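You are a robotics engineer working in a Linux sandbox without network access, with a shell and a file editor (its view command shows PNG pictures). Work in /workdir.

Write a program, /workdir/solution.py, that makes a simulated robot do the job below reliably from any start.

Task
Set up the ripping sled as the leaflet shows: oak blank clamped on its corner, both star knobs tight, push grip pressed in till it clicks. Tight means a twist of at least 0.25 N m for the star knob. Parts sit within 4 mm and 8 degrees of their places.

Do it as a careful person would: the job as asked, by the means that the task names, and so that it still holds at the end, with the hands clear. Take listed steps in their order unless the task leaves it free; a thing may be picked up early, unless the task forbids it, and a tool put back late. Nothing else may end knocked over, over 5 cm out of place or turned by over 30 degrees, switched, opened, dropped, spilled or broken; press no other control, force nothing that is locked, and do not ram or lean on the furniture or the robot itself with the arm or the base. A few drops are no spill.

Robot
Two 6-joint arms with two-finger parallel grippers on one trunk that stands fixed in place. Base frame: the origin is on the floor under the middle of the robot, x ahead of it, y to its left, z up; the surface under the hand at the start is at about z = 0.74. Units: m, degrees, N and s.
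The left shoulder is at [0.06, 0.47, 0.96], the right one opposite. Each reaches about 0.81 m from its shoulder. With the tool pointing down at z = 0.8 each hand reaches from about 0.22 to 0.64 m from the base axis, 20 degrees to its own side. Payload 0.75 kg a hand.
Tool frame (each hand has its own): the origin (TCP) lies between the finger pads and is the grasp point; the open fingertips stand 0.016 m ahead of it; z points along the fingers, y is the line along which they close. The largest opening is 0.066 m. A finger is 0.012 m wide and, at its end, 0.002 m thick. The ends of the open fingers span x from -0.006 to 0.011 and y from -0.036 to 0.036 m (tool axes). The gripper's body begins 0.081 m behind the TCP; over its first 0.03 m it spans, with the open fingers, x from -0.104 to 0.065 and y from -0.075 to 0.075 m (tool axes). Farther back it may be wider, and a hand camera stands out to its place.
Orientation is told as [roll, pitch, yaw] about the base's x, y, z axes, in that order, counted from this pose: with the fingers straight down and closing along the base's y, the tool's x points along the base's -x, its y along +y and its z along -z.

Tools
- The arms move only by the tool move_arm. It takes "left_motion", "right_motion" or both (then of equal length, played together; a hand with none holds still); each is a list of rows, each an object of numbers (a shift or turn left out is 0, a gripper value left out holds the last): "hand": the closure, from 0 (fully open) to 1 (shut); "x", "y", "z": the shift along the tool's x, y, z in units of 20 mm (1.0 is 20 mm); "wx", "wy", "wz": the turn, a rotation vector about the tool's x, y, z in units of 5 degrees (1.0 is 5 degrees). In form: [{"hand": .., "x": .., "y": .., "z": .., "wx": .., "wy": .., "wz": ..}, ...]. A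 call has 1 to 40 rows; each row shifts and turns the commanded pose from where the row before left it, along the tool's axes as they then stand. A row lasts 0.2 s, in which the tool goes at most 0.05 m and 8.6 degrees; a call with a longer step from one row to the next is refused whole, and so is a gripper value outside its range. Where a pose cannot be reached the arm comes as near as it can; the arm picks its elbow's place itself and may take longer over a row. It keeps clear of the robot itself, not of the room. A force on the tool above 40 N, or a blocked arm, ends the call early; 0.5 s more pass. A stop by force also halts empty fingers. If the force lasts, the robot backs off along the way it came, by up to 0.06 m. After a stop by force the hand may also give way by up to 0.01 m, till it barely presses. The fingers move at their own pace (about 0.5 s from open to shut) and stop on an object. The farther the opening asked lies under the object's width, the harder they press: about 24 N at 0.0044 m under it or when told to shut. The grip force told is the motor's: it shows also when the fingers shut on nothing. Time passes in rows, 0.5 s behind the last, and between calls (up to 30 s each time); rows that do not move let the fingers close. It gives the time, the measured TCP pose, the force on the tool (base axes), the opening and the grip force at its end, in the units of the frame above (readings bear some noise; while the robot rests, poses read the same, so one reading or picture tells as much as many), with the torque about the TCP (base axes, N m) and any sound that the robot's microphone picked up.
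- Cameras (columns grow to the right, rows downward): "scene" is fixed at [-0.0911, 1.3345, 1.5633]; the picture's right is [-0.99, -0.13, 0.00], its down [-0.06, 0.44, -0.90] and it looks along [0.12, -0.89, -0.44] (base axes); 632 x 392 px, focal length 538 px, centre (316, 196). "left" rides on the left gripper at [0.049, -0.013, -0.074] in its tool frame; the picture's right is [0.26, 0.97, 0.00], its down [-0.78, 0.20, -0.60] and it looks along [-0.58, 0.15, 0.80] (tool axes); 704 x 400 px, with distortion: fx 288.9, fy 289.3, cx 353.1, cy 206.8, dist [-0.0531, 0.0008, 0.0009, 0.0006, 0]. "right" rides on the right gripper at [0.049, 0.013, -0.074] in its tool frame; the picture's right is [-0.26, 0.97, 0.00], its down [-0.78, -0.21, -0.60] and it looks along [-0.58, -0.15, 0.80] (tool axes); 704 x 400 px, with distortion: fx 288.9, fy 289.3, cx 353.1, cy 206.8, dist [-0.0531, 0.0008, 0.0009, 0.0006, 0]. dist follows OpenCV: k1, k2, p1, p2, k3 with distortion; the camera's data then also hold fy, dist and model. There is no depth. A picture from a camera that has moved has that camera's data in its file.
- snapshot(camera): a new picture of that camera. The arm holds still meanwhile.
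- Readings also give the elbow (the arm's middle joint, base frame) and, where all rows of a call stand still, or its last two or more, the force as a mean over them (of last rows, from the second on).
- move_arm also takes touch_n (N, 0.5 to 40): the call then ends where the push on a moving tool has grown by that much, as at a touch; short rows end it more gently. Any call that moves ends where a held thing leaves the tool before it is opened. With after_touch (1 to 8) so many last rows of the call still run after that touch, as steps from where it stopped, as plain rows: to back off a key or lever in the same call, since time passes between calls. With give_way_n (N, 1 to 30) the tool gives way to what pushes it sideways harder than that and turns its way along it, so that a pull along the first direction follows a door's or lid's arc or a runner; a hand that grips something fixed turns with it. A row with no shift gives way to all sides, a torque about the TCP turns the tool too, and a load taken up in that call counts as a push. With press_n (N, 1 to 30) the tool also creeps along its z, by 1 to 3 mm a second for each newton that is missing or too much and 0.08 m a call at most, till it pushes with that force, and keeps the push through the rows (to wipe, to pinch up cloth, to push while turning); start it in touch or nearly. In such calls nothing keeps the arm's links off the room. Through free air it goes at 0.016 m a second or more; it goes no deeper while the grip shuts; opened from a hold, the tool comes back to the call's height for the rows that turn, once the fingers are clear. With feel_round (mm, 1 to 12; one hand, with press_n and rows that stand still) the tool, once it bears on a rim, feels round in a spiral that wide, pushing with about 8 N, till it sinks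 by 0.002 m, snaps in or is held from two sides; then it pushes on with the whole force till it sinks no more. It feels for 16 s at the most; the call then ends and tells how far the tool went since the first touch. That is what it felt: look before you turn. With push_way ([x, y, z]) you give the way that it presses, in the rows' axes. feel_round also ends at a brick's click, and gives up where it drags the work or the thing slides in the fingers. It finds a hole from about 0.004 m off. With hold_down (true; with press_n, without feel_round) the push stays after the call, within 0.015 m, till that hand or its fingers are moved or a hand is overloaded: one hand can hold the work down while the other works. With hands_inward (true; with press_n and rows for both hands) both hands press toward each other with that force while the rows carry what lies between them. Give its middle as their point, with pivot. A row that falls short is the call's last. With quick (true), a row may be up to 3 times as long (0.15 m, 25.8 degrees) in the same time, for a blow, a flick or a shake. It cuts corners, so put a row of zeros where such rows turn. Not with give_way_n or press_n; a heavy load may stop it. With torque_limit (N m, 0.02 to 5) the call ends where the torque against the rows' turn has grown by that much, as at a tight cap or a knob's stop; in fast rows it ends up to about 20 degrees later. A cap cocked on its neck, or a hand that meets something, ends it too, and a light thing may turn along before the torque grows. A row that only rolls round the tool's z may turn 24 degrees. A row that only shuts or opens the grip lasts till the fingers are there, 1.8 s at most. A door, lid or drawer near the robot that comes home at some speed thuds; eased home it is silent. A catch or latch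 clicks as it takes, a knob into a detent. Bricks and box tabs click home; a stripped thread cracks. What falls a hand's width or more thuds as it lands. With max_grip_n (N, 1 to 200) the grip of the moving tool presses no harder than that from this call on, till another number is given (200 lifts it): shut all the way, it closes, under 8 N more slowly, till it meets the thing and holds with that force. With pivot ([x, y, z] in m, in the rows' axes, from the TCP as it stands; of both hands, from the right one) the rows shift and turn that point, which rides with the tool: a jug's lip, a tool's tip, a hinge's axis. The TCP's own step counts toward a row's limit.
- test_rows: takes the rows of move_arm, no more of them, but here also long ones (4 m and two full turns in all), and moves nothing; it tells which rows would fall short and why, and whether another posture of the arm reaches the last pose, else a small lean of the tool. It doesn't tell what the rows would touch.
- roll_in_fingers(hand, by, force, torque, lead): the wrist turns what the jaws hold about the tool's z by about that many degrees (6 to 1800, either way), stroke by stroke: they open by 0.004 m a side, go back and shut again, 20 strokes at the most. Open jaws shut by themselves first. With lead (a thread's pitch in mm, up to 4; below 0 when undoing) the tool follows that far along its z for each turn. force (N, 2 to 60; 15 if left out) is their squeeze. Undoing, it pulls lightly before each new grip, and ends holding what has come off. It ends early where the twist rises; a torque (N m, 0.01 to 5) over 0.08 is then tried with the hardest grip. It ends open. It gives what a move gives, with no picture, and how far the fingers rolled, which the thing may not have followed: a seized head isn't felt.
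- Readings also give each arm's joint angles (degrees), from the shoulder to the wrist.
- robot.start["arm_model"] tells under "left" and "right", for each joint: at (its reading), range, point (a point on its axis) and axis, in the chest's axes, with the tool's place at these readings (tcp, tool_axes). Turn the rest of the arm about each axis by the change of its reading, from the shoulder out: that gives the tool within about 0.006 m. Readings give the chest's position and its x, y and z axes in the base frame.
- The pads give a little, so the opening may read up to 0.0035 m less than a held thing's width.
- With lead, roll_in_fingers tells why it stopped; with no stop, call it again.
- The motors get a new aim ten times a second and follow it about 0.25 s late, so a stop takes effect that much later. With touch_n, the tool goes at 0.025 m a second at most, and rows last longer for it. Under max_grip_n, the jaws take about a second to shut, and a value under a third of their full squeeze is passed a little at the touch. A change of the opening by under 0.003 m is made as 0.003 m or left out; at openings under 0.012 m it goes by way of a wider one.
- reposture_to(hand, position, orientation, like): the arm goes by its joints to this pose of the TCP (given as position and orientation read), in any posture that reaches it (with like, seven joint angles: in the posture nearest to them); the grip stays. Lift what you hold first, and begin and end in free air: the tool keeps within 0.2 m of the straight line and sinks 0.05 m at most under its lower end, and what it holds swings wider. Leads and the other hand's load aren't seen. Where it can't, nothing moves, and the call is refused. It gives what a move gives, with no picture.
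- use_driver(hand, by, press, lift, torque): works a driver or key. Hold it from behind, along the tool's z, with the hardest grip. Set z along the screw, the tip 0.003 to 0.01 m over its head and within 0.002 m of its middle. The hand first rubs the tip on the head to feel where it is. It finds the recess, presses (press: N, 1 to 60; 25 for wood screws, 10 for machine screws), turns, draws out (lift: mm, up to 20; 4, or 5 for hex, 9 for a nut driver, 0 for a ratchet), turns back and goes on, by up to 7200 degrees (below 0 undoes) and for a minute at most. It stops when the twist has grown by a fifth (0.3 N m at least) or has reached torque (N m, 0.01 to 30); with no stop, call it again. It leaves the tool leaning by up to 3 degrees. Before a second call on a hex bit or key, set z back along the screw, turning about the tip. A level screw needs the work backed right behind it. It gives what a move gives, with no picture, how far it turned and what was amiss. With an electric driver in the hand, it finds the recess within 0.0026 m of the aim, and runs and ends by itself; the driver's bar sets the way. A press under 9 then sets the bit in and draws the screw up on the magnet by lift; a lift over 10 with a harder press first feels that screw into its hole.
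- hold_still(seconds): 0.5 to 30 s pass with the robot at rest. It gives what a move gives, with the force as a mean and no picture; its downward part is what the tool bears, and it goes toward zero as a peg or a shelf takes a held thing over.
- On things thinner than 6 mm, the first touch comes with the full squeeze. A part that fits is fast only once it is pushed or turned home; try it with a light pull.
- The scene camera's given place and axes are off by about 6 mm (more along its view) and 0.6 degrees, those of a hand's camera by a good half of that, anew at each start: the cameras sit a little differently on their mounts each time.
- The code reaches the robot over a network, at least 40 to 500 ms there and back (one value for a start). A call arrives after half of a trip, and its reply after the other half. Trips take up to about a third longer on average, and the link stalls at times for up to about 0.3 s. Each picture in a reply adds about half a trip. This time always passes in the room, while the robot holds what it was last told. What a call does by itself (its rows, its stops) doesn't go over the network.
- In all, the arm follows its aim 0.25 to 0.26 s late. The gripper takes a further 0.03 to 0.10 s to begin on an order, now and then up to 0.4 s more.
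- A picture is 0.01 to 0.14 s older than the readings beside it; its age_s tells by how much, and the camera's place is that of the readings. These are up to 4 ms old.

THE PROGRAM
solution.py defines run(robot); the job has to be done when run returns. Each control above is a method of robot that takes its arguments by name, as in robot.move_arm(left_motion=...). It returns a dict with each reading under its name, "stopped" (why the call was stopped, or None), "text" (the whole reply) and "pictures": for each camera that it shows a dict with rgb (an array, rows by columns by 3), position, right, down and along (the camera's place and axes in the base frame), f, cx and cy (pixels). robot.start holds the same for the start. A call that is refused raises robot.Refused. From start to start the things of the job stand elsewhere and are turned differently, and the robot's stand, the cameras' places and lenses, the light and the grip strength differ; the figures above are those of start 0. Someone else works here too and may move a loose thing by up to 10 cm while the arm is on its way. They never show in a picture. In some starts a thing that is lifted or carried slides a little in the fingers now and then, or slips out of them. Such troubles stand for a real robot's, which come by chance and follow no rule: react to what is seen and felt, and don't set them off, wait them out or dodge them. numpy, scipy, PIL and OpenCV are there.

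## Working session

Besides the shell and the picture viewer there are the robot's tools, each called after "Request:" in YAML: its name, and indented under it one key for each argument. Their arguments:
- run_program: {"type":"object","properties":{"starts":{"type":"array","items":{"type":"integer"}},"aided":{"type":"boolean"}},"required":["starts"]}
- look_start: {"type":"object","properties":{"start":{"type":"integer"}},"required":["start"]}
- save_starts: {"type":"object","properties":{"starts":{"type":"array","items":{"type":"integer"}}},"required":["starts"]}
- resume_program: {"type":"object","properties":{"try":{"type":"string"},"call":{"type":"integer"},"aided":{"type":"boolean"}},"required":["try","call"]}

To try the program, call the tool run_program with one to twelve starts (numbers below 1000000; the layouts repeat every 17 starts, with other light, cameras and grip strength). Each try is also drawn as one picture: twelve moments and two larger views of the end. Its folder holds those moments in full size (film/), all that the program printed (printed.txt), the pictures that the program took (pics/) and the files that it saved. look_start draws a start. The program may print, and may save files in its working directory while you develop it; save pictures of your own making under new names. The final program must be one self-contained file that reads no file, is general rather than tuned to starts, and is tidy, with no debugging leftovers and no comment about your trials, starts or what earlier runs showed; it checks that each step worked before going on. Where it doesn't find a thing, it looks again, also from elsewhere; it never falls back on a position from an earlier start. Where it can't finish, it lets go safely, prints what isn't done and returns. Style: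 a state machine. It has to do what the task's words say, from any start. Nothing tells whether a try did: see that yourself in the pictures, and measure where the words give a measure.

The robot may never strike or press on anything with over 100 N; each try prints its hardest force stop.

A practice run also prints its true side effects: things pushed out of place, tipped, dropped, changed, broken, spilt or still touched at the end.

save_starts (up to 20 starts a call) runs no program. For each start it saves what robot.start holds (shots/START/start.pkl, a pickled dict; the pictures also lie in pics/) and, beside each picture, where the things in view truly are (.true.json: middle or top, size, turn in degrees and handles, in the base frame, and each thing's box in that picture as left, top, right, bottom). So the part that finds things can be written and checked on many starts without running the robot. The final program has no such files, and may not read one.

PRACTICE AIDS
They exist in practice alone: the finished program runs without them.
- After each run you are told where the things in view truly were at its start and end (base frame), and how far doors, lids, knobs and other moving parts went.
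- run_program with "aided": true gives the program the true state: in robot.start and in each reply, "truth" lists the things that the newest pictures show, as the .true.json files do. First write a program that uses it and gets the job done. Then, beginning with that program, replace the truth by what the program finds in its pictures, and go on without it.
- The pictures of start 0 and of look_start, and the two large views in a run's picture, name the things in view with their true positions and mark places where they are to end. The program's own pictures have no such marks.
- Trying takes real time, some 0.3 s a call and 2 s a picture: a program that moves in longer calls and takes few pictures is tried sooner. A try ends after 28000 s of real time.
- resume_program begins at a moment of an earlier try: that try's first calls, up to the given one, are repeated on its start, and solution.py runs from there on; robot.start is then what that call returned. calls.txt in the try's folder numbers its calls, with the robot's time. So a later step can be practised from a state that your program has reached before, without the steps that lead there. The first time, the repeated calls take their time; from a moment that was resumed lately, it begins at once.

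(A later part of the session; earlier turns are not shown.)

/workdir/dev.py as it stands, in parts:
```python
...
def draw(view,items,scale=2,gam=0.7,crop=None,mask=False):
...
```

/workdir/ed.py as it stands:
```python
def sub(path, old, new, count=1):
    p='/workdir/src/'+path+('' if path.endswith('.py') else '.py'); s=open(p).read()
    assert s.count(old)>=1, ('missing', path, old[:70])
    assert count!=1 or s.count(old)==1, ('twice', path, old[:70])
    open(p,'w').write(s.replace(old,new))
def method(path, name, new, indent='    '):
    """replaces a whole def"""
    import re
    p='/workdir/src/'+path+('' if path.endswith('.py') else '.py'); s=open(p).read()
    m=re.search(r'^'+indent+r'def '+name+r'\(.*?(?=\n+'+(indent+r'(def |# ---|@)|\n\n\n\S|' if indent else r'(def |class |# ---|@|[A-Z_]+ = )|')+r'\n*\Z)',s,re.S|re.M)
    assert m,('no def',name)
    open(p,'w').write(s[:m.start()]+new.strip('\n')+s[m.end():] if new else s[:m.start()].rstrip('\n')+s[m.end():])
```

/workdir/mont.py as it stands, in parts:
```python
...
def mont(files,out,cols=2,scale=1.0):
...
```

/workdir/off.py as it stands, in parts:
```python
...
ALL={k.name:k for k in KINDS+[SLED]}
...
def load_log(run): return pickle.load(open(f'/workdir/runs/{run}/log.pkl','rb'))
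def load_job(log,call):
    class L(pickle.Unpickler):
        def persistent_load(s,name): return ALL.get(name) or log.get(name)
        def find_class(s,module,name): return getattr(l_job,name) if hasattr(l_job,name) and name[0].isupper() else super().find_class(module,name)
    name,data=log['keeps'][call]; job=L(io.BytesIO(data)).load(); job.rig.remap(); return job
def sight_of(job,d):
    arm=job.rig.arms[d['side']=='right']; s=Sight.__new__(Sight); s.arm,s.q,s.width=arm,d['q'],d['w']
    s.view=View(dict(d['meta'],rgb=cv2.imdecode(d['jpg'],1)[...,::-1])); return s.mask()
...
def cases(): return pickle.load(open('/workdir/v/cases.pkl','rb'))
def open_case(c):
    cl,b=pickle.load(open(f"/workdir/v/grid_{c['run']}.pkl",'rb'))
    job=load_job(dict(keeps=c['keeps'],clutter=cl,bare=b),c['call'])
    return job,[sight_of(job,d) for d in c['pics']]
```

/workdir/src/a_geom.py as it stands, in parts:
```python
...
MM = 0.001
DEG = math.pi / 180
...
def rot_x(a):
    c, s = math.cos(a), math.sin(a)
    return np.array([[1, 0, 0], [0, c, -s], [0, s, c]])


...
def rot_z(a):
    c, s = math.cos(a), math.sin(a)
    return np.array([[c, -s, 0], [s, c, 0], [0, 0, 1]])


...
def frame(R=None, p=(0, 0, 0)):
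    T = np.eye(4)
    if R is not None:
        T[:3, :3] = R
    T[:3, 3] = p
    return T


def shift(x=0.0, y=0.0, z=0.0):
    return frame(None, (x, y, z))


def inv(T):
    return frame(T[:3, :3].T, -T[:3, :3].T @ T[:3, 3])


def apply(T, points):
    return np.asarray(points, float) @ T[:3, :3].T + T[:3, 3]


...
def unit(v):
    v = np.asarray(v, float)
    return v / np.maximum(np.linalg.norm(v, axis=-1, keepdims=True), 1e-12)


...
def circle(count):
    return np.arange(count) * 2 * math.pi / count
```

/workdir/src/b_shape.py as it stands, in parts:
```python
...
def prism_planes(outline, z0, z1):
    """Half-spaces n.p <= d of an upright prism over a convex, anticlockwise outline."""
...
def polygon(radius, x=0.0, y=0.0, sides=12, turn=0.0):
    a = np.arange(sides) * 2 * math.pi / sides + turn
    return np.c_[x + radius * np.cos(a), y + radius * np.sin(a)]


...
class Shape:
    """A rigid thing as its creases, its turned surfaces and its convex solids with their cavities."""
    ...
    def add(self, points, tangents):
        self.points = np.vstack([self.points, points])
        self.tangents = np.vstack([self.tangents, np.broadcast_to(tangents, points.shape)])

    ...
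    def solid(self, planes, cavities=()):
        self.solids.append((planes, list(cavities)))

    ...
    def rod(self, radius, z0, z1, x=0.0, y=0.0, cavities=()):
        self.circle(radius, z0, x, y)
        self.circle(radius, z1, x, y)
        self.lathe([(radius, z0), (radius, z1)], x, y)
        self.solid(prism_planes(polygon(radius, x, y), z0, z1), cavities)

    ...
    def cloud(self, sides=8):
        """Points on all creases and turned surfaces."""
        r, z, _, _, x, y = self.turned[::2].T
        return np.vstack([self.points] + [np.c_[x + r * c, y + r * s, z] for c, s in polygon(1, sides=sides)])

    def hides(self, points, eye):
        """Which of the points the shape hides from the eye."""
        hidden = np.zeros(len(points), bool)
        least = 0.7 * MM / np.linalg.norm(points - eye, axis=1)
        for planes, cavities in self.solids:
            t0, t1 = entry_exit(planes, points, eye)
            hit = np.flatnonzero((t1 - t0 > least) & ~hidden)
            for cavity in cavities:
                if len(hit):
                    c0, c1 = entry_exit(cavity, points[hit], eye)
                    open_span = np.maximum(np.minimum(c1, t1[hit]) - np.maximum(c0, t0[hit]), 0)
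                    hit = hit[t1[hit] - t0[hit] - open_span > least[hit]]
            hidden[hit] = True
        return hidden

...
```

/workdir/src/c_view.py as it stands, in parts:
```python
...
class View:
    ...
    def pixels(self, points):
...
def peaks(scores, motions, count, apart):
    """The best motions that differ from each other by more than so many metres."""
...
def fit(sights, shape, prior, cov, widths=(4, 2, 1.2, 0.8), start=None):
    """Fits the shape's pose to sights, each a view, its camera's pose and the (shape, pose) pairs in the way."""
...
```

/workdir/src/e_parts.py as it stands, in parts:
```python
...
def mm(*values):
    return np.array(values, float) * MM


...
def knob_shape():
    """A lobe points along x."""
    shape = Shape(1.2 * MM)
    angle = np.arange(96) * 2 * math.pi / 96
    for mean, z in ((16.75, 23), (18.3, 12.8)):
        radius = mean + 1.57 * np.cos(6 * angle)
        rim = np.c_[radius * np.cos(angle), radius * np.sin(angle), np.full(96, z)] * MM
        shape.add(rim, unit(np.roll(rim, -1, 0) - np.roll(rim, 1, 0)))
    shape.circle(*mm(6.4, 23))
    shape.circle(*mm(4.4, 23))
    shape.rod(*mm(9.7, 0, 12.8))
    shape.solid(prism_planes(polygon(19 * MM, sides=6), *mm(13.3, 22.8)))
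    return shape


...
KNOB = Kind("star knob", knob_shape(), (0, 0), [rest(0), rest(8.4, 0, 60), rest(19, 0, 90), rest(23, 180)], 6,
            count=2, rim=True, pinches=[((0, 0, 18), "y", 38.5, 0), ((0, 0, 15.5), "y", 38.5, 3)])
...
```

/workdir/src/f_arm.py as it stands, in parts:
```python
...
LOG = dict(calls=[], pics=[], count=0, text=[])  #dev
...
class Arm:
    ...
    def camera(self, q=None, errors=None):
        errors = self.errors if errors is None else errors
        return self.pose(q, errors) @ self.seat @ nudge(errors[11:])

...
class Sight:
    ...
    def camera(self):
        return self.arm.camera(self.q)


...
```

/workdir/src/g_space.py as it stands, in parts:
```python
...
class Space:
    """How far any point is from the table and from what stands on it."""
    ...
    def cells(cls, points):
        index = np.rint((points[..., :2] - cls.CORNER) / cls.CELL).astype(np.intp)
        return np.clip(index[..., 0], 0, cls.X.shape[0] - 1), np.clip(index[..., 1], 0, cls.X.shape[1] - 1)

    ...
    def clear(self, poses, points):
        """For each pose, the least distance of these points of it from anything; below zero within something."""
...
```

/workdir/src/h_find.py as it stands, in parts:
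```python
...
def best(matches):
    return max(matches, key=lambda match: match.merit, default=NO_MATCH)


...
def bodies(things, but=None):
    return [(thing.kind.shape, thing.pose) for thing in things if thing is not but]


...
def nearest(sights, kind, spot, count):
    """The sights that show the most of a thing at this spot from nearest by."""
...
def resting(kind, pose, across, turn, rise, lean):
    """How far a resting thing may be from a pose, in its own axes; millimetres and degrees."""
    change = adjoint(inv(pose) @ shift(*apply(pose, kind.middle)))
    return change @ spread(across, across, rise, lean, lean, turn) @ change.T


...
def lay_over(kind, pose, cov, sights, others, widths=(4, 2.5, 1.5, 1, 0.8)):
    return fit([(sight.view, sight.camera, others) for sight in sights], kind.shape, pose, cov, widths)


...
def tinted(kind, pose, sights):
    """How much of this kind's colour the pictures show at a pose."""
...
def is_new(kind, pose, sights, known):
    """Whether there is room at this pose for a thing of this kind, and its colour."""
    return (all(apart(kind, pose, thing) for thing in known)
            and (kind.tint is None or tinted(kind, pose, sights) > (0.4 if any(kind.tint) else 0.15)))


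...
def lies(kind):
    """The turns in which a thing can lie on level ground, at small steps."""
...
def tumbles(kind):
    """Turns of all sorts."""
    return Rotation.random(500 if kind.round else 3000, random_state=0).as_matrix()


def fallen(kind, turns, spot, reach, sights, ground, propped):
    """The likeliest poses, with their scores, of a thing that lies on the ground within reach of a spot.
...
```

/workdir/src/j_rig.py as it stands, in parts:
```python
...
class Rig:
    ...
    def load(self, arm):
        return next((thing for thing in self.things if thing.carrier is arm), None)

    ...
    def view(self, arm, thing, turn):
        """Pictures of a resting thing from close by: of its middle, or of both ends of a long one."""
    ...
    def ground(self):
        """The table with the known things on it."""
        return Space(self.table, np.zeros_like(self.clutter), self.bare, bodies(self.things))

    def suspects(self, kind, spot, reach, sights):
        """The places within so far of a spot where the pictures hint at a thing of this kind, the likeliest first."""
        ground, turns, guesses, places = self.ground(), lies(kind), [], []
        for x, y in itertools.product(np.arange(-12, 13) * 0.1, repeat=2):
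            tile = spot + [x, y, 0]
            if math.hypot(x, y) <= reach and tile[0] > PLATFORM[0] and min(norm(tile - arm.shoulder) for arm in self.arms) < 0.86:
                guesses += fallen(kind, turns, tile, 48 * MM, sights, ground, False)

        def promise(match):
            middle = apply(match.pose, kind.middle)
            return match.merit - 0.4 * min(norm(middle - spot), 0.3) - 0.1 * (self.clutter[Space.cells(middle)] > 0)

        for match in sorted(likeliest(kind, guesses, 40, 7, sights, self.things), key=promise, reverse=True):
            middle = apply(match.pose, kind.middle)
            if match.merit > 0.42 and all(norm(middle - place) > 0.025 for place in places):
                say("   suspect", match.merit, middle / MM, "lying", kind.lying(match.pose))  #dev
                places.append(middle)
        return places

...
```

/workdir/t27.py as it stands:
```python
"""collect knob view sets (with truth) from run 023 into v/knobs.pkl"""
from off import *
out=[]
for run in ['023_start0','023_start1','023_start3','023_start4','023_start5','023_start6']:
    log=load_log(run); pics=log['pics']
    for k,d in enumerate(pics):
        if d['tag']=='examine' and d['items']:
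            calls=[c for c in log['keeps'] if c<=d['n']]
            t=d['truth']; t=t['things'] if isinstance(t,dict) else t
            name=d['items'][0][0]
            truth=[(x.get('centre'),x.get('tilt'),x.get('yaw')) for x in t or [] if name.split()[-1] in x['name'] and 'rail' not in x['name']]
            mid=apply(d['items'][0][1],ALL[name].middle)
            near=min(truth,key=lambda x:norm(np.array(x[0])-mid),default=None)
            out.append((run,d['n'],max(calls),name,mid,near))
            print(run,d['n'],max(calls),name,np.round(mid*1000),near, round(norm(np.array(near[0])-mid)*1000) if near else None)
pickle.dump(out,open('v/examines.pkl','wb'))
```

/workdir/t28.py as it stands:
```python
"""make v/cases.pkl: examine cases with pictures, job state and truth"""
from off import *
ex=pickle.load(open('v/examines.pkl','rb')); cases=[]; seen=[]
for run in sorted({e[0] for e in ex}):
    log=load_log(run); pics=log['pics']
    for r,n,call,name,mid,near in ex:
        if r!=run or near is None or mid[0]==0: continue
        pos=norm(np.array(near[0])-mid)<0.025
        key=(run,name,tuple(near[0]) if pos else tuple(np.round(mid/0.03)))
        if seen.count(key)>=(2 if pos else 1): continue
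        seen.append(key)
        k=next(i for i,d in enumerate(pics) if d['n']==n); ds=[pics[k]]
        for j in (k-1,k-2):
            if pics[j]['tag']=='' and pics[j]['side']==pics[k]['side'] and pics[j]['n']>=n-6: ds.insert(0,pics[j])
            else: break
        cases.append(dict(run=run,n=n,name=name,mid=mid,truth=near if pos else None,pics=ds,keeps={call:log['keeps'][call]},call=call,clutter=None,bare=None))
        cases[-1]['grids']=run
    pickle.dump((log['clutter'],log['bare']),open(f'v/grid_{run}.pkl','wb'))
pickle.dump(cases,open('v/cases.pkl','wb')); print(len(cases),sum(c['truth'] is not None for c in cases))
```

View /workdir/v/a.png

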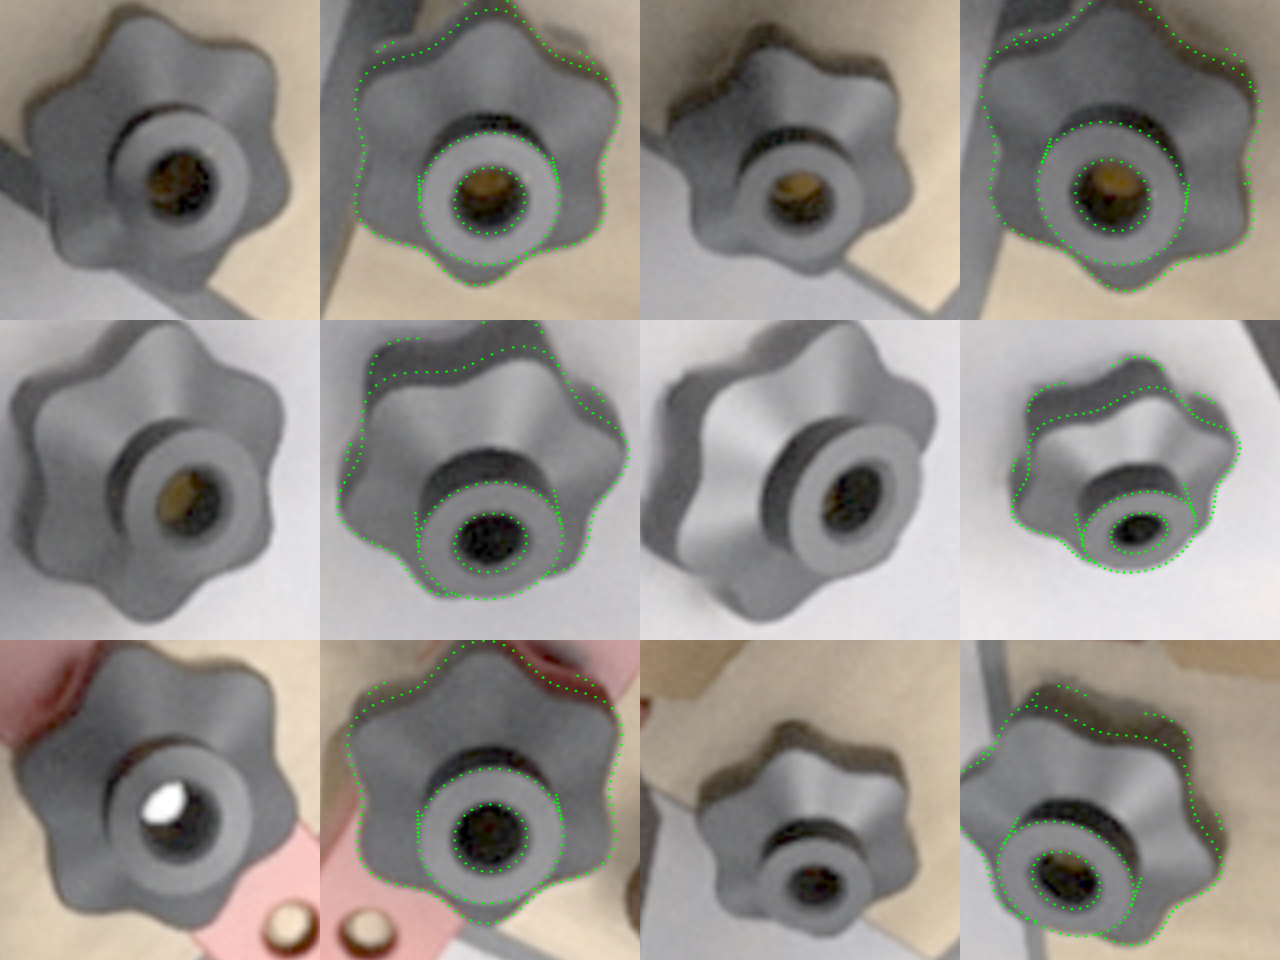

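```bash
cd /workdir && cat > t29.py <<'EOF'
"""fit knob both sides"""
from off import *
from dev import draw
C=[c for c in cases() if c['name']=='star knob' and c['truth'] and c['truth'][1]==180]
def shp(hub,hole,zj,r1,z1,r2,z2,r3,z3,amp,b1,b2,solid):
    shape = Shape(1.2 * MM)
    angle = np.arange(96) * 2 * math.pi / 96
    for mean, z in ((r2, z2), (r1, z1))+(((r3,z3),) if r3 else ()):
        radius = mean + amp * np.cos(6 * angle)
        rim = np.c_[radius * np.cos(angle), radius * np.sin(angle), np.full(96, z)] * MM
        shape.add(rim, unit(np.roll(rim, -1, 0) - np.roll(rim, 1, 0)))
    shape.circle(*mm(b1, 23)); shape.circle(*mm(b2, 23))
    shape.circle(*mm(hole,0)); shape.rod(*mm(hub,0,zj))
    shape.solid(prism_planes(polygon(solid * MM, sides=6), *mm(z1+.5, 22.8)))
    return shape
x=[9.0,5.1,6.5,18.3,13.3,16.75,23,0,21,1.57,6.4,4.4,19]
down=[];up=[]; S0=shp(*x)
def refine(S,P,S0): return fit([(s.view,s.camera,[]) for s in S],S0,P,resting(KNOB,P,2,4,1,1),(1.5,1,.8))
for c in C:
    job,S=open_case(c); mid=np.r_[c['mid'][:2],c['truth'][0][2]]
    m=best(fit([(s.view,s.camera,[]) for s in S],S0,P,resting(KNOB,P,4,10,1,1),(6,4,2.5,1.5,1,.8)) for a in range(0,60,10) for P in [frame(rot_z(a*DEG)@rot_x(math.pi),mid)@shift(*-KNOB.middle)])
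    down.append((S,m.pose))
for run in ['022_start127','022_start131','022_start132','022_start133','022_start135']:
    log=load_log(run); job=load_job(log,max(log['keeps'])); n=0
    for d in log['pics']:
        if d['items'] and d['items'][0][0]=='star knob' and d['tag'] in('locate','behold') and n<7:
            s=sight_of(job,d); P=s.camera@inv(d['cam'])@d['items'][0][1]; up.append(([s],P)); n+=1
print(len(down),len(up))
def sc(x):
    S0=shp(*x); return np.mean([refine(S,P,S0).score for S,P in down]),np.mean([refine(S,P,S0).score for S,P in up])
print('old',np.mean([refine(S,P,KNOB.shape).score for S,P in down]),np.mean([refine(S,P,KNOB.shape).score for S,P in up]))
for i,vals in [(0,(8.8,9,9.2,9.4)),(1,(4.8,5.1,5.4)),(2,(5,6,7,8,9)),(3,(18.1,18.3,18.5)),(4,(12.5,13,13.5,14)),(5,(16.5,16.75,17,17.4,17.8)),(6,(22,22.5,23)),(7,(0,18.3)),(9,(1.4,1.57,1.75)),(10,(6.1,6.4,6.7)),(11,(4.1,4.4,4.7)),(12,(19,19.5,20,21))]:
    r=[sc(x[:i]+[v]+x[i+1:]) for v in vals]; print(i,vals,np.round(np.array(r).T,3).tolist()); x[i]=vals[int(np.argmax(np.sum(r,1)))]
print(x)
EOF
./py t29.py
```

```text
13 26
old 0.47179261537491396 0.7124747621465679
0 (8.8, 9, 9.2, 9.4) [[0.623, 0.655, 0.65, 0.614], [0.71, 0.71, 0.71, 0.709]]
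1 (4.8, 5.1, 5.4) [[0.646, 0.655, 0.635], [0.71, 0.71, 0.71]]
2 (5, 6, 7, 8, 9) [[0.628, 0.643, 0.663, 0.661, 0.639], [0.71, 0.71, 0.71, 0.71, 0.71]]
3 (18.1, 18.3, 18.5) [[0.652, 0.663, 0.657], [0.702, 0.71, 0.711]]
4 (12.5, 13, 13.5, 14) [[0.655, 0.661, 0.663, 0.661], [0.715, 0.714, 0.708, 0.701]]
5 (16.5, 16.75, 17, 17.4, 17.8) [[0.67, 0.661, 0.66, 0.657, 0.642], [0.721, 0.714, 0.688, 0.639, 0.607]]
6 (22, 22.5, 23) [[0.669, 0.67, 0.67], [0.748, 0.717, 0.721]]
7 (0, 18.3) [[0.669, 0.636], [0.748, 0.698]]
9 (1.4, 1.57, 1.75) [[0.662, 0.669, 0.662], [0.732, 0.748, 0.751]]
10 (6.1, 6.4, 6.7) [[0.669, 0.669, 0.669], [0.717, 0.748, 0.656]]
11 (4.1, 4.4, 4.7) [[0.669, 0.669, 0.669], [0.684, 0.748, 0.741]]
12 (19, 19.5, 20, 21) [[0.669, 0.674, 0.674, 0.674], [0.748, 0.772, 0.809, 0.863]]
[9, 5.1, 7, 18.3, 13, 16.5, 22, 0, 21, 1.57, 6.4, 4.4, 21]
```

```bash
cd /workdir && cp -r src old_src10 && cat > e2.py <<'EOF'
from ed import *
sub('e_parts','''    shape.rod(*mm(9.7, 0, 12.8))
    shape.solid(prism_planes(polygon(19 * MM, sides=6), *mm(13.3, 22.8)))''','''    shape.circle(*mm(5.1, 0))
    shape.rod(*mm(9.05, 0, 7.3))
    shape.solid(prism_planes(polygon(9 * MM), *mm(7.3, 13.3)))
    shape.solid(prism_planes(polygon(19.4 * MM, sides=6), *mm(13.3, 22.8)))''')
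sub('b_shape','''    def hides(self, points, eye):''','''    def depth(self, points):
        """How deep each of the points lies within the shape; below zero outside it."""
        def within(planes):
            return (planes[:, 3] - points @ planes[:, :3].T).min(1)

        return np.max([np.min([within(planes)] + [-within(cavity) for cavity in cavities], 0)
                       for planes, cavities in self.solids], 0)

    def hides(self, points, eye):''')
EOF
./py e2.py
cat > t30.py <<'EOF'
"""offline examine on cases: t30.py [name filter] [pos|neg]"""
from off import *
rng=np.random.default_rng(0); res=[]
for k,c in enumerate(cases()):
    off_=rng.uniform(-12,12,2)*MM
    if len(sys.argv)>1 and not any(w in c['name'] for w in sys.argv[1].split(',')): continue
    if len(sys.argv)>2 and (c['truth'] is None)!=(sys.argv[2]=='neg'): continue
    job,S=open_case(c); rig=job.rig; kind=ALL[c['name']]
    spot=np.r_[(np.array(c['truth'][0]) if c['truth'] else c['mid'])[:2]+off_,rig.table]; t0=time.process_time()
    m=pick_out(kind,spot,28*MM,S,rig.ground(),rig.things); LOG['text'].clear(); mid=apply(m.pose,kind.middle)
    tilt=round(math.degrees(math.acos(np.clip(m.pose[2,2],-1,1))))
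    print(k,c['run'][4:],c['n'],c['name'],len(S),'merit %.2f'%m.merit,m.count,'tilt',tilt,'tint %.2f'%(tinted(kind,m.pose,S) if kind.tint and m.count else 0),*(('true',c['truth'][1],'off',np.round((mid-c['truth'][0])/MM)) if c['truth'] else ('NEG',np.round(mid/MM))),'cpu %.0f'%(time.process_time()-t0),flush=True)
    res.append((k,m.pose))
pickle.dump(res,open('v/res_%s.pkl'%(sys.argv[2] if len(sys.argv)>2 else 'all'),'wb'))
EOF
cat > e2.py <<'EOF'
from ed import *
method('h_find','likeliest','''def misfit(kind, pose, ground, known):
    """How far a thing at this pose would sink into the table or a known thing, or float over them."""
    points = apply(pose, kind.cloud[::3])
    sunk = [np.sort(thing.kind.shape.depth(apply(inv(thing.pose), points)))[-4] for thing in known]
    return max(sunk + [ground.table - points[:, 2].min(), (points[:, 2] - ground.table - ground.heights[Space.cells(points)]).min()])


def likeliest(kind, guesses, count, lean, sights, ground, known):
    """The matches, best first, that so many of the best guesses lead to; the thing may lean by so many degrees."""
    others, matches = bodies(known), []
    for pose in peaks(*zip(*guesses), count, 8 * MM) if guesses else ():
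        near = nearest(sights, kind, apply(pose, kind.middle), 4)
        match = lay_over(kind, pose, resting(kind, pose, 4, 8, 3, lean), near, others, (6, 4, 2.5, 1.5, 1, 0.8))
        match.score -= 0.03 * max(misfit(kind, match.pose, ground, known) / MM - 3, 0)
        if is_new(kind, match.pose, sights, known):
            matches.append(match)
    return sorted(matches, key=lambda match: -match.merit)


def pick_out(kind, spot, reach, sights, ground, known):
    """The best match for a thing that lies within reach of a spot in any way at all."""
    matches = []
    for turns, propped, count in ((lies(kind), False, 12), (tumbles(kind), True, 40)):
        if best(matches).merit < 0.66:
            guesses = fallen(kind, turns, spot, reach, sights, ground, propped)
            matches += likeliest(kind, guesses, count, 10 if propped else 5, sights, ground, known)
    return best(matches)
''',indent='')
sub('j_rig','likeliest(kind, guesses, 40, 7, sights, self.things)','likeliest(kind, guesses, 40, 7, sights, ground, self.things)')
EOF
./py e2.py; (./py t30.py "" pos > v/pos.txt &) ; ./py t30.py "" neg > v/neg.txt; sleep 5; cat v/pos.txt | sed 's/start//; s/\. / /g'; sort -k8,8 -r v/neg.txt | awk '{print}' | sed 's/start//; s/\. / /g' | awk '{for(i=1;i<NF;i++) if($i=="merit" && $(i+1)>0.4) print}'
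```

```text
Still running in the background as job /tmp/bash_jobs.1000/e800e4c43da2 (pid 17854).
```

```bash
cat /tmp/bash_jobs.1000/e800e4c43da2/stdout /tmp/bash_jobs.1000/e800e4c43da2/stderr | tr -s ' '
```

```text
0 0 175 end stop 3 merit 0.34 433 tilt 84 tint 0.44 true 90 off [-6 5 31.] cpu 11
1 0 220 end stop 3 merit 0.29 507 tilt 85 tint 0.87 true 90 off [-13 10 14.] cpu 11
2 0 303 end stop 3 merit 0.38 521 tilt 82 tint 0.54 true 58 off [-9 11 4.] cpu 11
3 0 310 end stop 3 merit 0.37 521 tilt 94 tint 0.49 true 58 off [-8 10 -2.] cpu 12
6 0 496 push grip 3 merit 0.31 239 tilt 27 tint 0.61 true 83 off [-16 4 42.] cpu 7
7 0 601 heel post 3 merit 0.28 649 tilt 32 tint 0.67 true 90 off [-13 5 39.] cpu 6
8 0 647 heel post 3 merit 0.53 707 tilt 108 tint 0.90 true 109 off [-3 3 -1.] cpu 6
9 0 654 heel post 3 merit 0.44 698 tilt 102 tint 0.78 true 109 off [-1 3 1.] cpu 6
12 0 1002 washer 3 merit 0.21 312 tilt 3 tint 0.00 true 0 off [ 6 17 1.] cpu 4
13 0 1069 star knob 3 merit 0.75 618 tilt 179 tint 0.39 true 180 off [-2 2 -0.] cpu 2
15 0 1085 star knob 3 merit 0.55 588 tilt 179 tint 0.32 true 180 off [-3 3 2.] cpu 15
20 0 1219 star knob 3 merit 0.55 616 tilt 179 tint 0.65 true 180 off [-3 3 0.] cpu 4
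21 0 1226 star knob 3 merit 0.30 479 tilt 55 tint 0.51 true 180 off [-10 -3 10.] cpu 14
22 0 1413 star knob 3 merit 0.35 702 tilt 66 tint 0.36 true 154 off [-9 -7 19.] cpu 15
23 0 1518 star knob 3 merit 0.61 620 tilt 177 tint 0.44 true 180 off [-3 2 -0.] cpu 13
24 0 1525 star knob 3 merit 0.34 428 tilt 170 tint 0.50 true 180 off [-7 7 8.] cpu 10
29 0 1660 star knob 3 merit 0.53 618 tilt 174 tint 0.43 true 180 off [-3 3 -0.] cpu 13
36 1 92 star knob 3 merit 0.74 597 tilt 2 tint 0.15 true 0 off [6 3 2.] cpu 2
39 1 247 end stop 3 merit 0.00 0 tilt 0 tint 0.00 true 0 off [-438 -256 -740.] cpu 10
40 1 449 heel post 3 merit 0.54 499 tilt 91 tint 0.90 true 90 off [ 7 3 -0.] cpu 6
41 1 456 heel post 3 merit 0.50 426 tilt 91 tint 0.90 true 90 off [7 3 1.] cpu 6
44 1 593 blank 3 merit 0.50 719 tilt 77 tint 0.90 true 7 off [15 2 25.] cpu 15
48 3 93 vee block 3 merit 0.33 575 tilt 167 tint 0.55 true 0 off [-16 20 27.] cpu 15
49 3 158 vee block 3 merit 0.32 631 tilt 123 tint 0.42 true 0 off [ 5 11 42.] cpu 12
50 3 247 end stop 3 merit 0.34 549 tilt 5 tint 0.46 true 90 off [-17 16 33.] cpu 10
53 3 387 end stop 3 merit 0.51 507 tilt 37 tint 0.48 true 90 off [-9 12 36.] cpu 10
54 3 480 push grip 3 merit 0.29 175 tilt 28 tint 0.52 true 83 off [-8 -2 39.] cpu 5
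55 3 639 heel post 3 merit 0.55 696 tilt 91 tint 0.84 true 90 off [-2 2 -1.] cpu 6
57 3 653 heel post 3 merit 0.26 380 tilt 89 tint 0.80 true 90 off [-10 1 16.] cpu 6
58 3 685 heel post 3 merit 0.50 647 tilt 109 tint 0.86 true 110 off [-1 2 -2.] cpu 6
59 3 692 heel post 3 merit 0.50 632 tilt 109 tint 0.85 true 110 off [-0 2 -1.] cpu 6
64 3 1008 clamp bar 3 merit 0.37 836 tilt 108 tint 0.42 true 178 off [-4 10 22.] cpu 11
65 3 1039 clamp bar 3 merit 0.41 781 tilt 103 tint 0.43 true 180 off [-8 8 22.] cpu 11
66 3 1434 star knob 3 merit 0.41 778 tilt 96 tint 0.26 true 48 off [-12 -4 33.] cpu 13
67 3 1450 star knob 3 merit 0.39 741 tilt 110 tint 0.24 true 48 off [-17 -2 36.] cpu 13
74 4 307 vee block 3 merit 0.29 474 tilt 93 tint 0.54 true 90 off [ -3 -11 -1.] cpu 11
76 5 101 vee block 3 merit 0.31 696 tilt 78 tint 0.40 true 90 off [-17 -7 42.] cpu 12
77 5 277 end stop 3 merit 0.00 0 tilt 0 tint 0.00 true 0 off [-323 -104 -740.] cpu 8
79 5 545 clamp bar 3 merit 0.29 827 tilt 73 tint 0.40 true 0 off [-8 0 16.] cpu 10
83 5 769 star knob 3 merit 0.67 618 tilt 179 tint 0.41 true 180 off [-3 -3 0.] cpu 2
87 5 831 star knob 3 merit 0.72 618 tilt 179 tint 0.38 true 180 off [-3 -3 0.] cpu 2
105 6 89 vee block 3 merit 0.32 617 tilt 163 tint 0.49 true 180 off [-3 -4 34.] cpu 11
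106 6 118 vee block 3 merit 0.29 539 tilt 104 tint 0.71 true 0 off [-14 4 32.] cpu 14
107 6 155 vee block 3 merit 0.31 675 tilt 92 tint 0.56 true 176 off [-5 3 34.] cpu 13
108 6 330 end stop 3 merit 0.56 507 tilt 89 tint 0.88 true 90 off [ 2 -7 -1.] cpu 7
109 6 337 end stop 3 merit 0.37 507 tilt 141 tint 0.62 true 90 off [-21 -3 36.] cpu 10
110 6 367 end stop 3 merit 0.36 521 tilt 90 tint 0.47 true 90 off [-7 -5 31.] cpu 10
111 6 629 clamp bar 3 merit 0.37 791 tilt 14 tint 0.76 true 0 off [-12 4 12.] cpu 13
112 6 658 clamp bar 3 merit 0.34 791 tilt 81 tint 0.50 true 0 off [-4 -6 21.] cpu 11
113 6 794 star knob 3 merit 0.66 615 tilt 179 tint 0.30 true 180 off [-1 -6 1.] cpu 2
118 6 913 star knob 3 merit 0.63 617 tilt 179 tint 0.28 true 180 off [-1 -5 0.] cpu 12
121 6 1051 star knob 3 merit 0.64 619 tilt 179 tint 0.26 true 180 off [-0 -6 0.] cpu 12
122 6 1058 star knob 3 merit 0.44 234 tilt 178 tint 0.20 true 180 off [-1 -5 2.] cpu 8
14 0 1077 star knob 3 merit 0.57 772 tilt 66 tint 0.15 NEG [371 -37 795.] cpu 14
25 0 1541 star knob 3 merit 0.55 323 tilt 93 tint 0.48 NEG [ 190 -372 758.] cpu 12
81 5 719 star knob 3 merit 0.53 587 tilt 101 tint 0.28 NEG [421 -9 764.] cpu 13
114 6 802 star knob 3 merit 0.50 590 tilt 101 tint 0.23 NEG [419 75 766.] cpu 13
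116 6 825 star knob 3 merit 0.49 629 tilt 102 tint 0.20 NEG [420 112 765.] cpu 12
68 3 1564 star knob 3 merit 0.47 566 tilt 106 tint 0.19 NEG [466 -10 766.] cpu 12
38 1 106 star knob 3 merit 0.46 694 tilt 45 tint 0.38 NEG [409 83 769.] cpu 12
35 0 1829 star knob 3 merit 0.46 664 tilt 110 tint 0.18 NEG [368 -79 764.] cpu 14
117 6 832 star knob 3 merit 0.46 525 tilt 102 tint 0.41 NEG [420 118 764.] cpu 11
115 6 810 star knob 3 merit 0.46 396 tilt 87 tint 0.28 NEG [411 -21 774.] cpu 13
32 0 1712 star knob 3 merit 0.45 700 tilt 106 tint 0.17 NEG [371 16 791.] cpu 14
31 0 1690 star knob 3 merit 0.45 696 tilt 69 tint 0.23 NEG [365 -55 766.] cpu 15
93 5 1300 star knob 3 merit 0.44 748 tilt 104 tint 0.16 NEG [417 -61 765.] cpu 13
82 5 726 star knob 3 merit 0.44 664 tilt 102 tint 0.27 NEG [ 418 -137 759.] cpu 12
28 0 1633 star knob 3 merit 0.44 547 tilt 105 tint 0.29 NEG [368 -39 762.] cpu 14
42 1 521 heel post 3 merit 0.43 696 tilt 97 tint 0.45 NEG [741 950 750.] cpu 2
34 0 1821 star knob 3 merit 0.43 632 tilt 114 tint 0.22 NEG [366 18 764.] cpu 13
86 5 808 star knob 3 merit 0.42 658 tilt 100 tint 0.18 NEG [ 418 -191 762.] cpu 12
73 4 299 vee block 3 merit 0.42 497 tilt 170 tint 0.76 NEG [445 93 797.] cpu 13
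104 5 1621 star knob 3 merit 0.42 611 tilt 52 tint 0.30 NEG [754 816 755.] cpu 4
102 5 1534 star knob 3 merit 0.42 755 tilt 103 tint 0.22 NEG [419 18 767.] cpu 13
80 5 703 star knob 3 merit 0.41 557 tilt 100 tint 0.15 NEG [ 419 -178 759.] cpu 13
63 3 771 heel post 3 merit 0.41 713 tilt 88 tint 0.72 NEG [856 371 752.] cpu 2
```

```bash
cd /workdir && sed -i "s/calls=\[c for c in log\['keeps'\] if c<=d\['n'\]\]/calls=[c for c in log['keeps'] if c<d['n']]/" t27.py && ./py t27.py >/dev/null && ./py t28.py && cat > t31.py <<'EOF'
"""run pick_out on all cases (half k), save poses: t31.py 0|1"""
from off import *
rng=np.random.default_rng(0); res={}
for k,c in enumerate(cases()):
    off_=rng.uniform(-12,12,2)*MM
    if k%2!=int(sys.argv[1]) or (len(sys.argv)>2 and not eval(sys.argv[2])): continue
    job,S=open_case(c); rig=job.rig; kind=ALL[c['name']]
    spot=np.r_[(np.array(c['truth'][0]) if c['truth'] else c['mid'])[:2]+off_,rig.table]; t0=time.process_time()
    m=pick_out(kind,spot,28*MM,S,rig.ground(),rig.things); LOG['text'].clear(); mid=apply(m.pose,kind.middle)
    tilt=round(math.degrees(math.acos(np.clip(m.pose[2,2],-1,1))))
    print(k,c['run'][9:],c['n'],c['name'].split()[-1],'merit %.2f'%m.merit,m.count,'tilt',tilt,'tint %.2f'%(tinted(kind,m.pose,S) if kind.tint and m.count else 0),*(('true',c['truth'][1],'off',np.rint((mid-c['truth'][0])/MM).astype(int)) if c['truth'] else ('NEG',np.rint(mid/MM).astype(int))),'cpu %.0f'%(time.process_time()-t0),flush=True)
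    res[k]=m.pose
pickle.dump(res,open('v/res%s.pkl'%sys.argv[1],'wb'))
EOF
cat > t31.sh <<'EOF'
#!/bin/bash
./py t31.py 0 "${1:-1}" > v/r0.txt & ./py t31.py 1 "${1:-1}" > v/r1.txt; wait
sort -n v/r0.txt v/r1.txt | tr -s ' ' > v/r.txt; grep -v NEG v/r.txt; grep NEG v/r.txt | awk '$6>0.42'
EOF
chmod +x t31.sh; ./t31.sh "c['truth']"; cp v/res0.pkl v/resp0.pkl; cp v/res1.pkl v/resp1.pkl
```

```text
123 53
0 0 175 stop merit 0.74 549 tilt 90 tint 0.69 true 90 off [-5 4 0] cpu 2
1 0 220 stop merit 0.76 507 tilt 91 tint 0.89 true 90 off [-3 3 0] cpu 2
2 0 303 stop merit 0.38 521 tilt 82 tint 0.54 true 58 off [-9 11 4] cpu 12
3 0 310 stop merit 0.37 521 tilt 94 tint 0.49 true 58 off [-8 10 -2] cpu 12
6 0 496 grip merit 0.72 581 tilt 82 tint 0.89 true 83 off [-2 1 -1] cpu 2
7 0 601 post merit 0.57 737 tilt 90 tint 0.82 true 90 off [-2 3 -1] cpu 6
8 0 647 post merit 0.53 707 tilt 108 tint 0.90 true 109 off [-3 3 -1] cpu 6
9 0 654 post merit 0.44 698 tilt 102 tint 0.78 true 109 off [-1 3 1] cpu 6
12 0 1002 washer merit 0.86 312 tilt 1 tint 0.00 true 0 off [-1 2 1] cpu 1
13 0 1069 knob merit 0.75 618 tilt 179 tint 0.39 true 180 off [-2 2 0] cpu 2
15 0 1085 knob merit 0.55 588 tilt 179 tint 0.32 true 180 off [-3 3 2] cpu 15
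20 0 1219 knob merit 0.55 616 tilt 179 tint 0.65 true 180 off [-3 3 0] cpu 4
21 0 1226 knob merit 0.62 531 tilt 180 tint 0.58 true 180 off [-3 3 0] cpu 4
22 0 1413 knob merit 0.57 606 tilt 154 tint 0.49 true 154 off [-2 3 0] cpu 16
23 0 1518 knob merit 0.61 620 tilt 177 tint 0.44 true 180 off [-3 2 0] cpu 14
24 0 1525 knob merit 0.34 428 tilt 170 tint 0.50 true 180 off [-7 7 8] cpu 13
29 0 1660 knob merit 0.53 618 tilt 174 tint 0.43 true 180 off [-3 3 0] cpu 14
36 1 92 knob merit 0.74 597 tilt 2 tint 0.15 true 0 off [6 3 2] cpu 2
39 1 247 stop merit 0.81 507 tilt 0 tint 0.61 true 0 off [4 4 0] cpu 2
40 1 449 post merit 0.54 499 tilt 91 tint 0.90 true 90 off [7 3 0] cpu 7
41 1 456 post merit 0.50 426 tilt 91 tint 0.90 true 90 off [7 3 1] cpu 7
44 1 593 blank merit 0.80 726 tilt 7 tint 0.96 true 7 off [7 3 0] cpu 2
48 3 93 block merit 0.78 844 tilt 0 tint 0.84 true 0 off [-3 2 -1] cpu 2
49 3 158 block merit 0.79 802 tilt 0 tint 0.88 true 0 off [-3 2 -1] cpu 2
50 3 247 stop merit 0.81 430 tilt 90 tint 0.65 true 90 off [-2 2 -2] cpu 2
53 3 387 stop merit 0.82 521 tilt 91 tint 0.59 true 90 off [-3 1 -1] cpu 2
54 3 480 grip merit 0.73 573 tilt 83 tint 0.89 true 83 off [-4 2 -2] cpu 2
55 3 639 post merit 0.55 696 tilt 91 tint 0.84 true 90 off [-2 2 -1] cpu 7
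57 3 653 post merit 0.56 446 tilt 90 tint 0.75 true 90 off [-2 2 0] cpu 6
58 3 685 post merit 0.50 647 tilt 109 tint 0.86 true 110 off [-1 2 -2] cpu 7
59 3 692 post merit 0.50 632 tilt 109 tint 0.85 true 110 off [ 0 2 -1] cpu 6
64 3 1008 bar merit 0.79 844 tilt 1 tint 0.47 true 178 off [-3 1 -1] cpu 2
65 3 1039 bar merit 0.80 826 tilt 1 tint 0.47 true 180 off [-2 1 -1] cpu 2
66 3 1434 knob merit 0.66 704 tilt 49 tint 0.52 true 48 off [-3 3 0] cpu 14
67 3 1450 knob merit 0.66 708 tilt 49 tint 0.47 true 48 off [-3 2 0] cpu 2
74 4 307 block merit 0.29 474 tilt 93 tint 0.54 true 90 off [ -3 -11 -1] cpu 12
76 5 101 block merit 0.73 716 tilt 90 tint 0.65 true 90 off [-1 -5 -1] cpu 2
77 5 277 stop merit 0.76 455 tilt 0 tint 0.57 true 0 off [ 2 -2 -2] cpu 2
79 5 545 bar merit 0.81 781 tilt 0 tint 0.41 true 0 off [ 2 -5 -1] cpu 2
83 5 769 knob merit 0.67 618 tilt 179 tint 0.41 true 180 off [-3 -3 0] cpu 2
87 5 831 knob merit 0.72 618 tilt 179 tint 0.38 true 180 off [-3 -3 0] cpu 2
105 6 89 block merit 0.76 575 tilt 179 tint 0.60 true 180 off [ 2 -5 -1] cpu 2
106 6 118 block merit 0.76 802 tilt 0 tint 0.86 true 0 off [ 1 -5 -1] cpu 2
107 6 155 block merit 0.66 575 tilt 176 tint 0.66 true 176 off [ 2 -5 -1] cpu 2
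108 6 330 stop merit 0.56 507 tilt 89 tint 0.88 true 90 off [ 2 -7 -1] cpu 8
109 6 337 stop merit 0.75 507 tilt 91 tint 0.90 true 90 off [ 2 -7 -1] cpu 2
110 6 367 stop merit 0.73 521 tilt 90 tint 0.69 true 90 off [ 2 -7 -1] cpu 2
111 6 629 bar merit 0.75 891 tilt 0 tint 0.83 true 0 off [ 2 -6 -1] cpu 2
112 6 658 bar merit 0.74 853 tilt 1 tint 0.49 true 0 off [ 2 -6 -1] cpu 2
113 6 794 knob merit 0.66 615 tilt 179 tint 0.30 true 180 off [-1 -6 1] cpu 2
118 6 913 knob merit 0.63 617 tilt 179 tint 0.28 true 180 off [-1 -5 0] cpu 13
121 6 1051 knob merit 0.64 619 tilt 179 tint 0.26 true 180 off [ 0 -6 0] cpu 13
122 6 1058 knob merit 0.44 234 tilt 178 tint 0.20 true 180 off [-1 -5 2] cpu 8
```

```bash
cd /workdir && cat > t32.py <<'EOF'
"""draw results: t32.py k,k,k [half size]"""
from off import *
from dev import draw
res={}
for f in ('resp0','resp1','res0','res1'): res.update(pickle.load(open(f'v/{f}.pkl','rb')))
C=cases(); ims=[]; h=int(sys.argv[2]) if len(sys.argv)>2 else 65
for k in map(int,sys.argv[1].split(',')):
    c=C[k]; job,S=open_case(c); kind=ALL[c['name']]; mid=apply(res[k],kind.middle)
    for j,s in enumerate(S):
        u=np.clip(s.view.pixels(apply(inv(s.camera),mid)).astype(int),h,[704-h,400-h])
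        im=draw(s.view,[(kind.shape,inv(s.camera)@res[k])],250/h/2*1.0,.6,(u[0]-h,u[1]-h,u[0]+h,u[1]+h)); im=cv2.resize(im,(250,250)); cv2.putText(im,str(k),(5,18),0,.6,(0,0,255),2); ims.append(im)
mont(ims,'v/a.png',6)
EOF
./py t32.py 7,55,8,40,2,74,24,122 75
```

```text
(no output)
```

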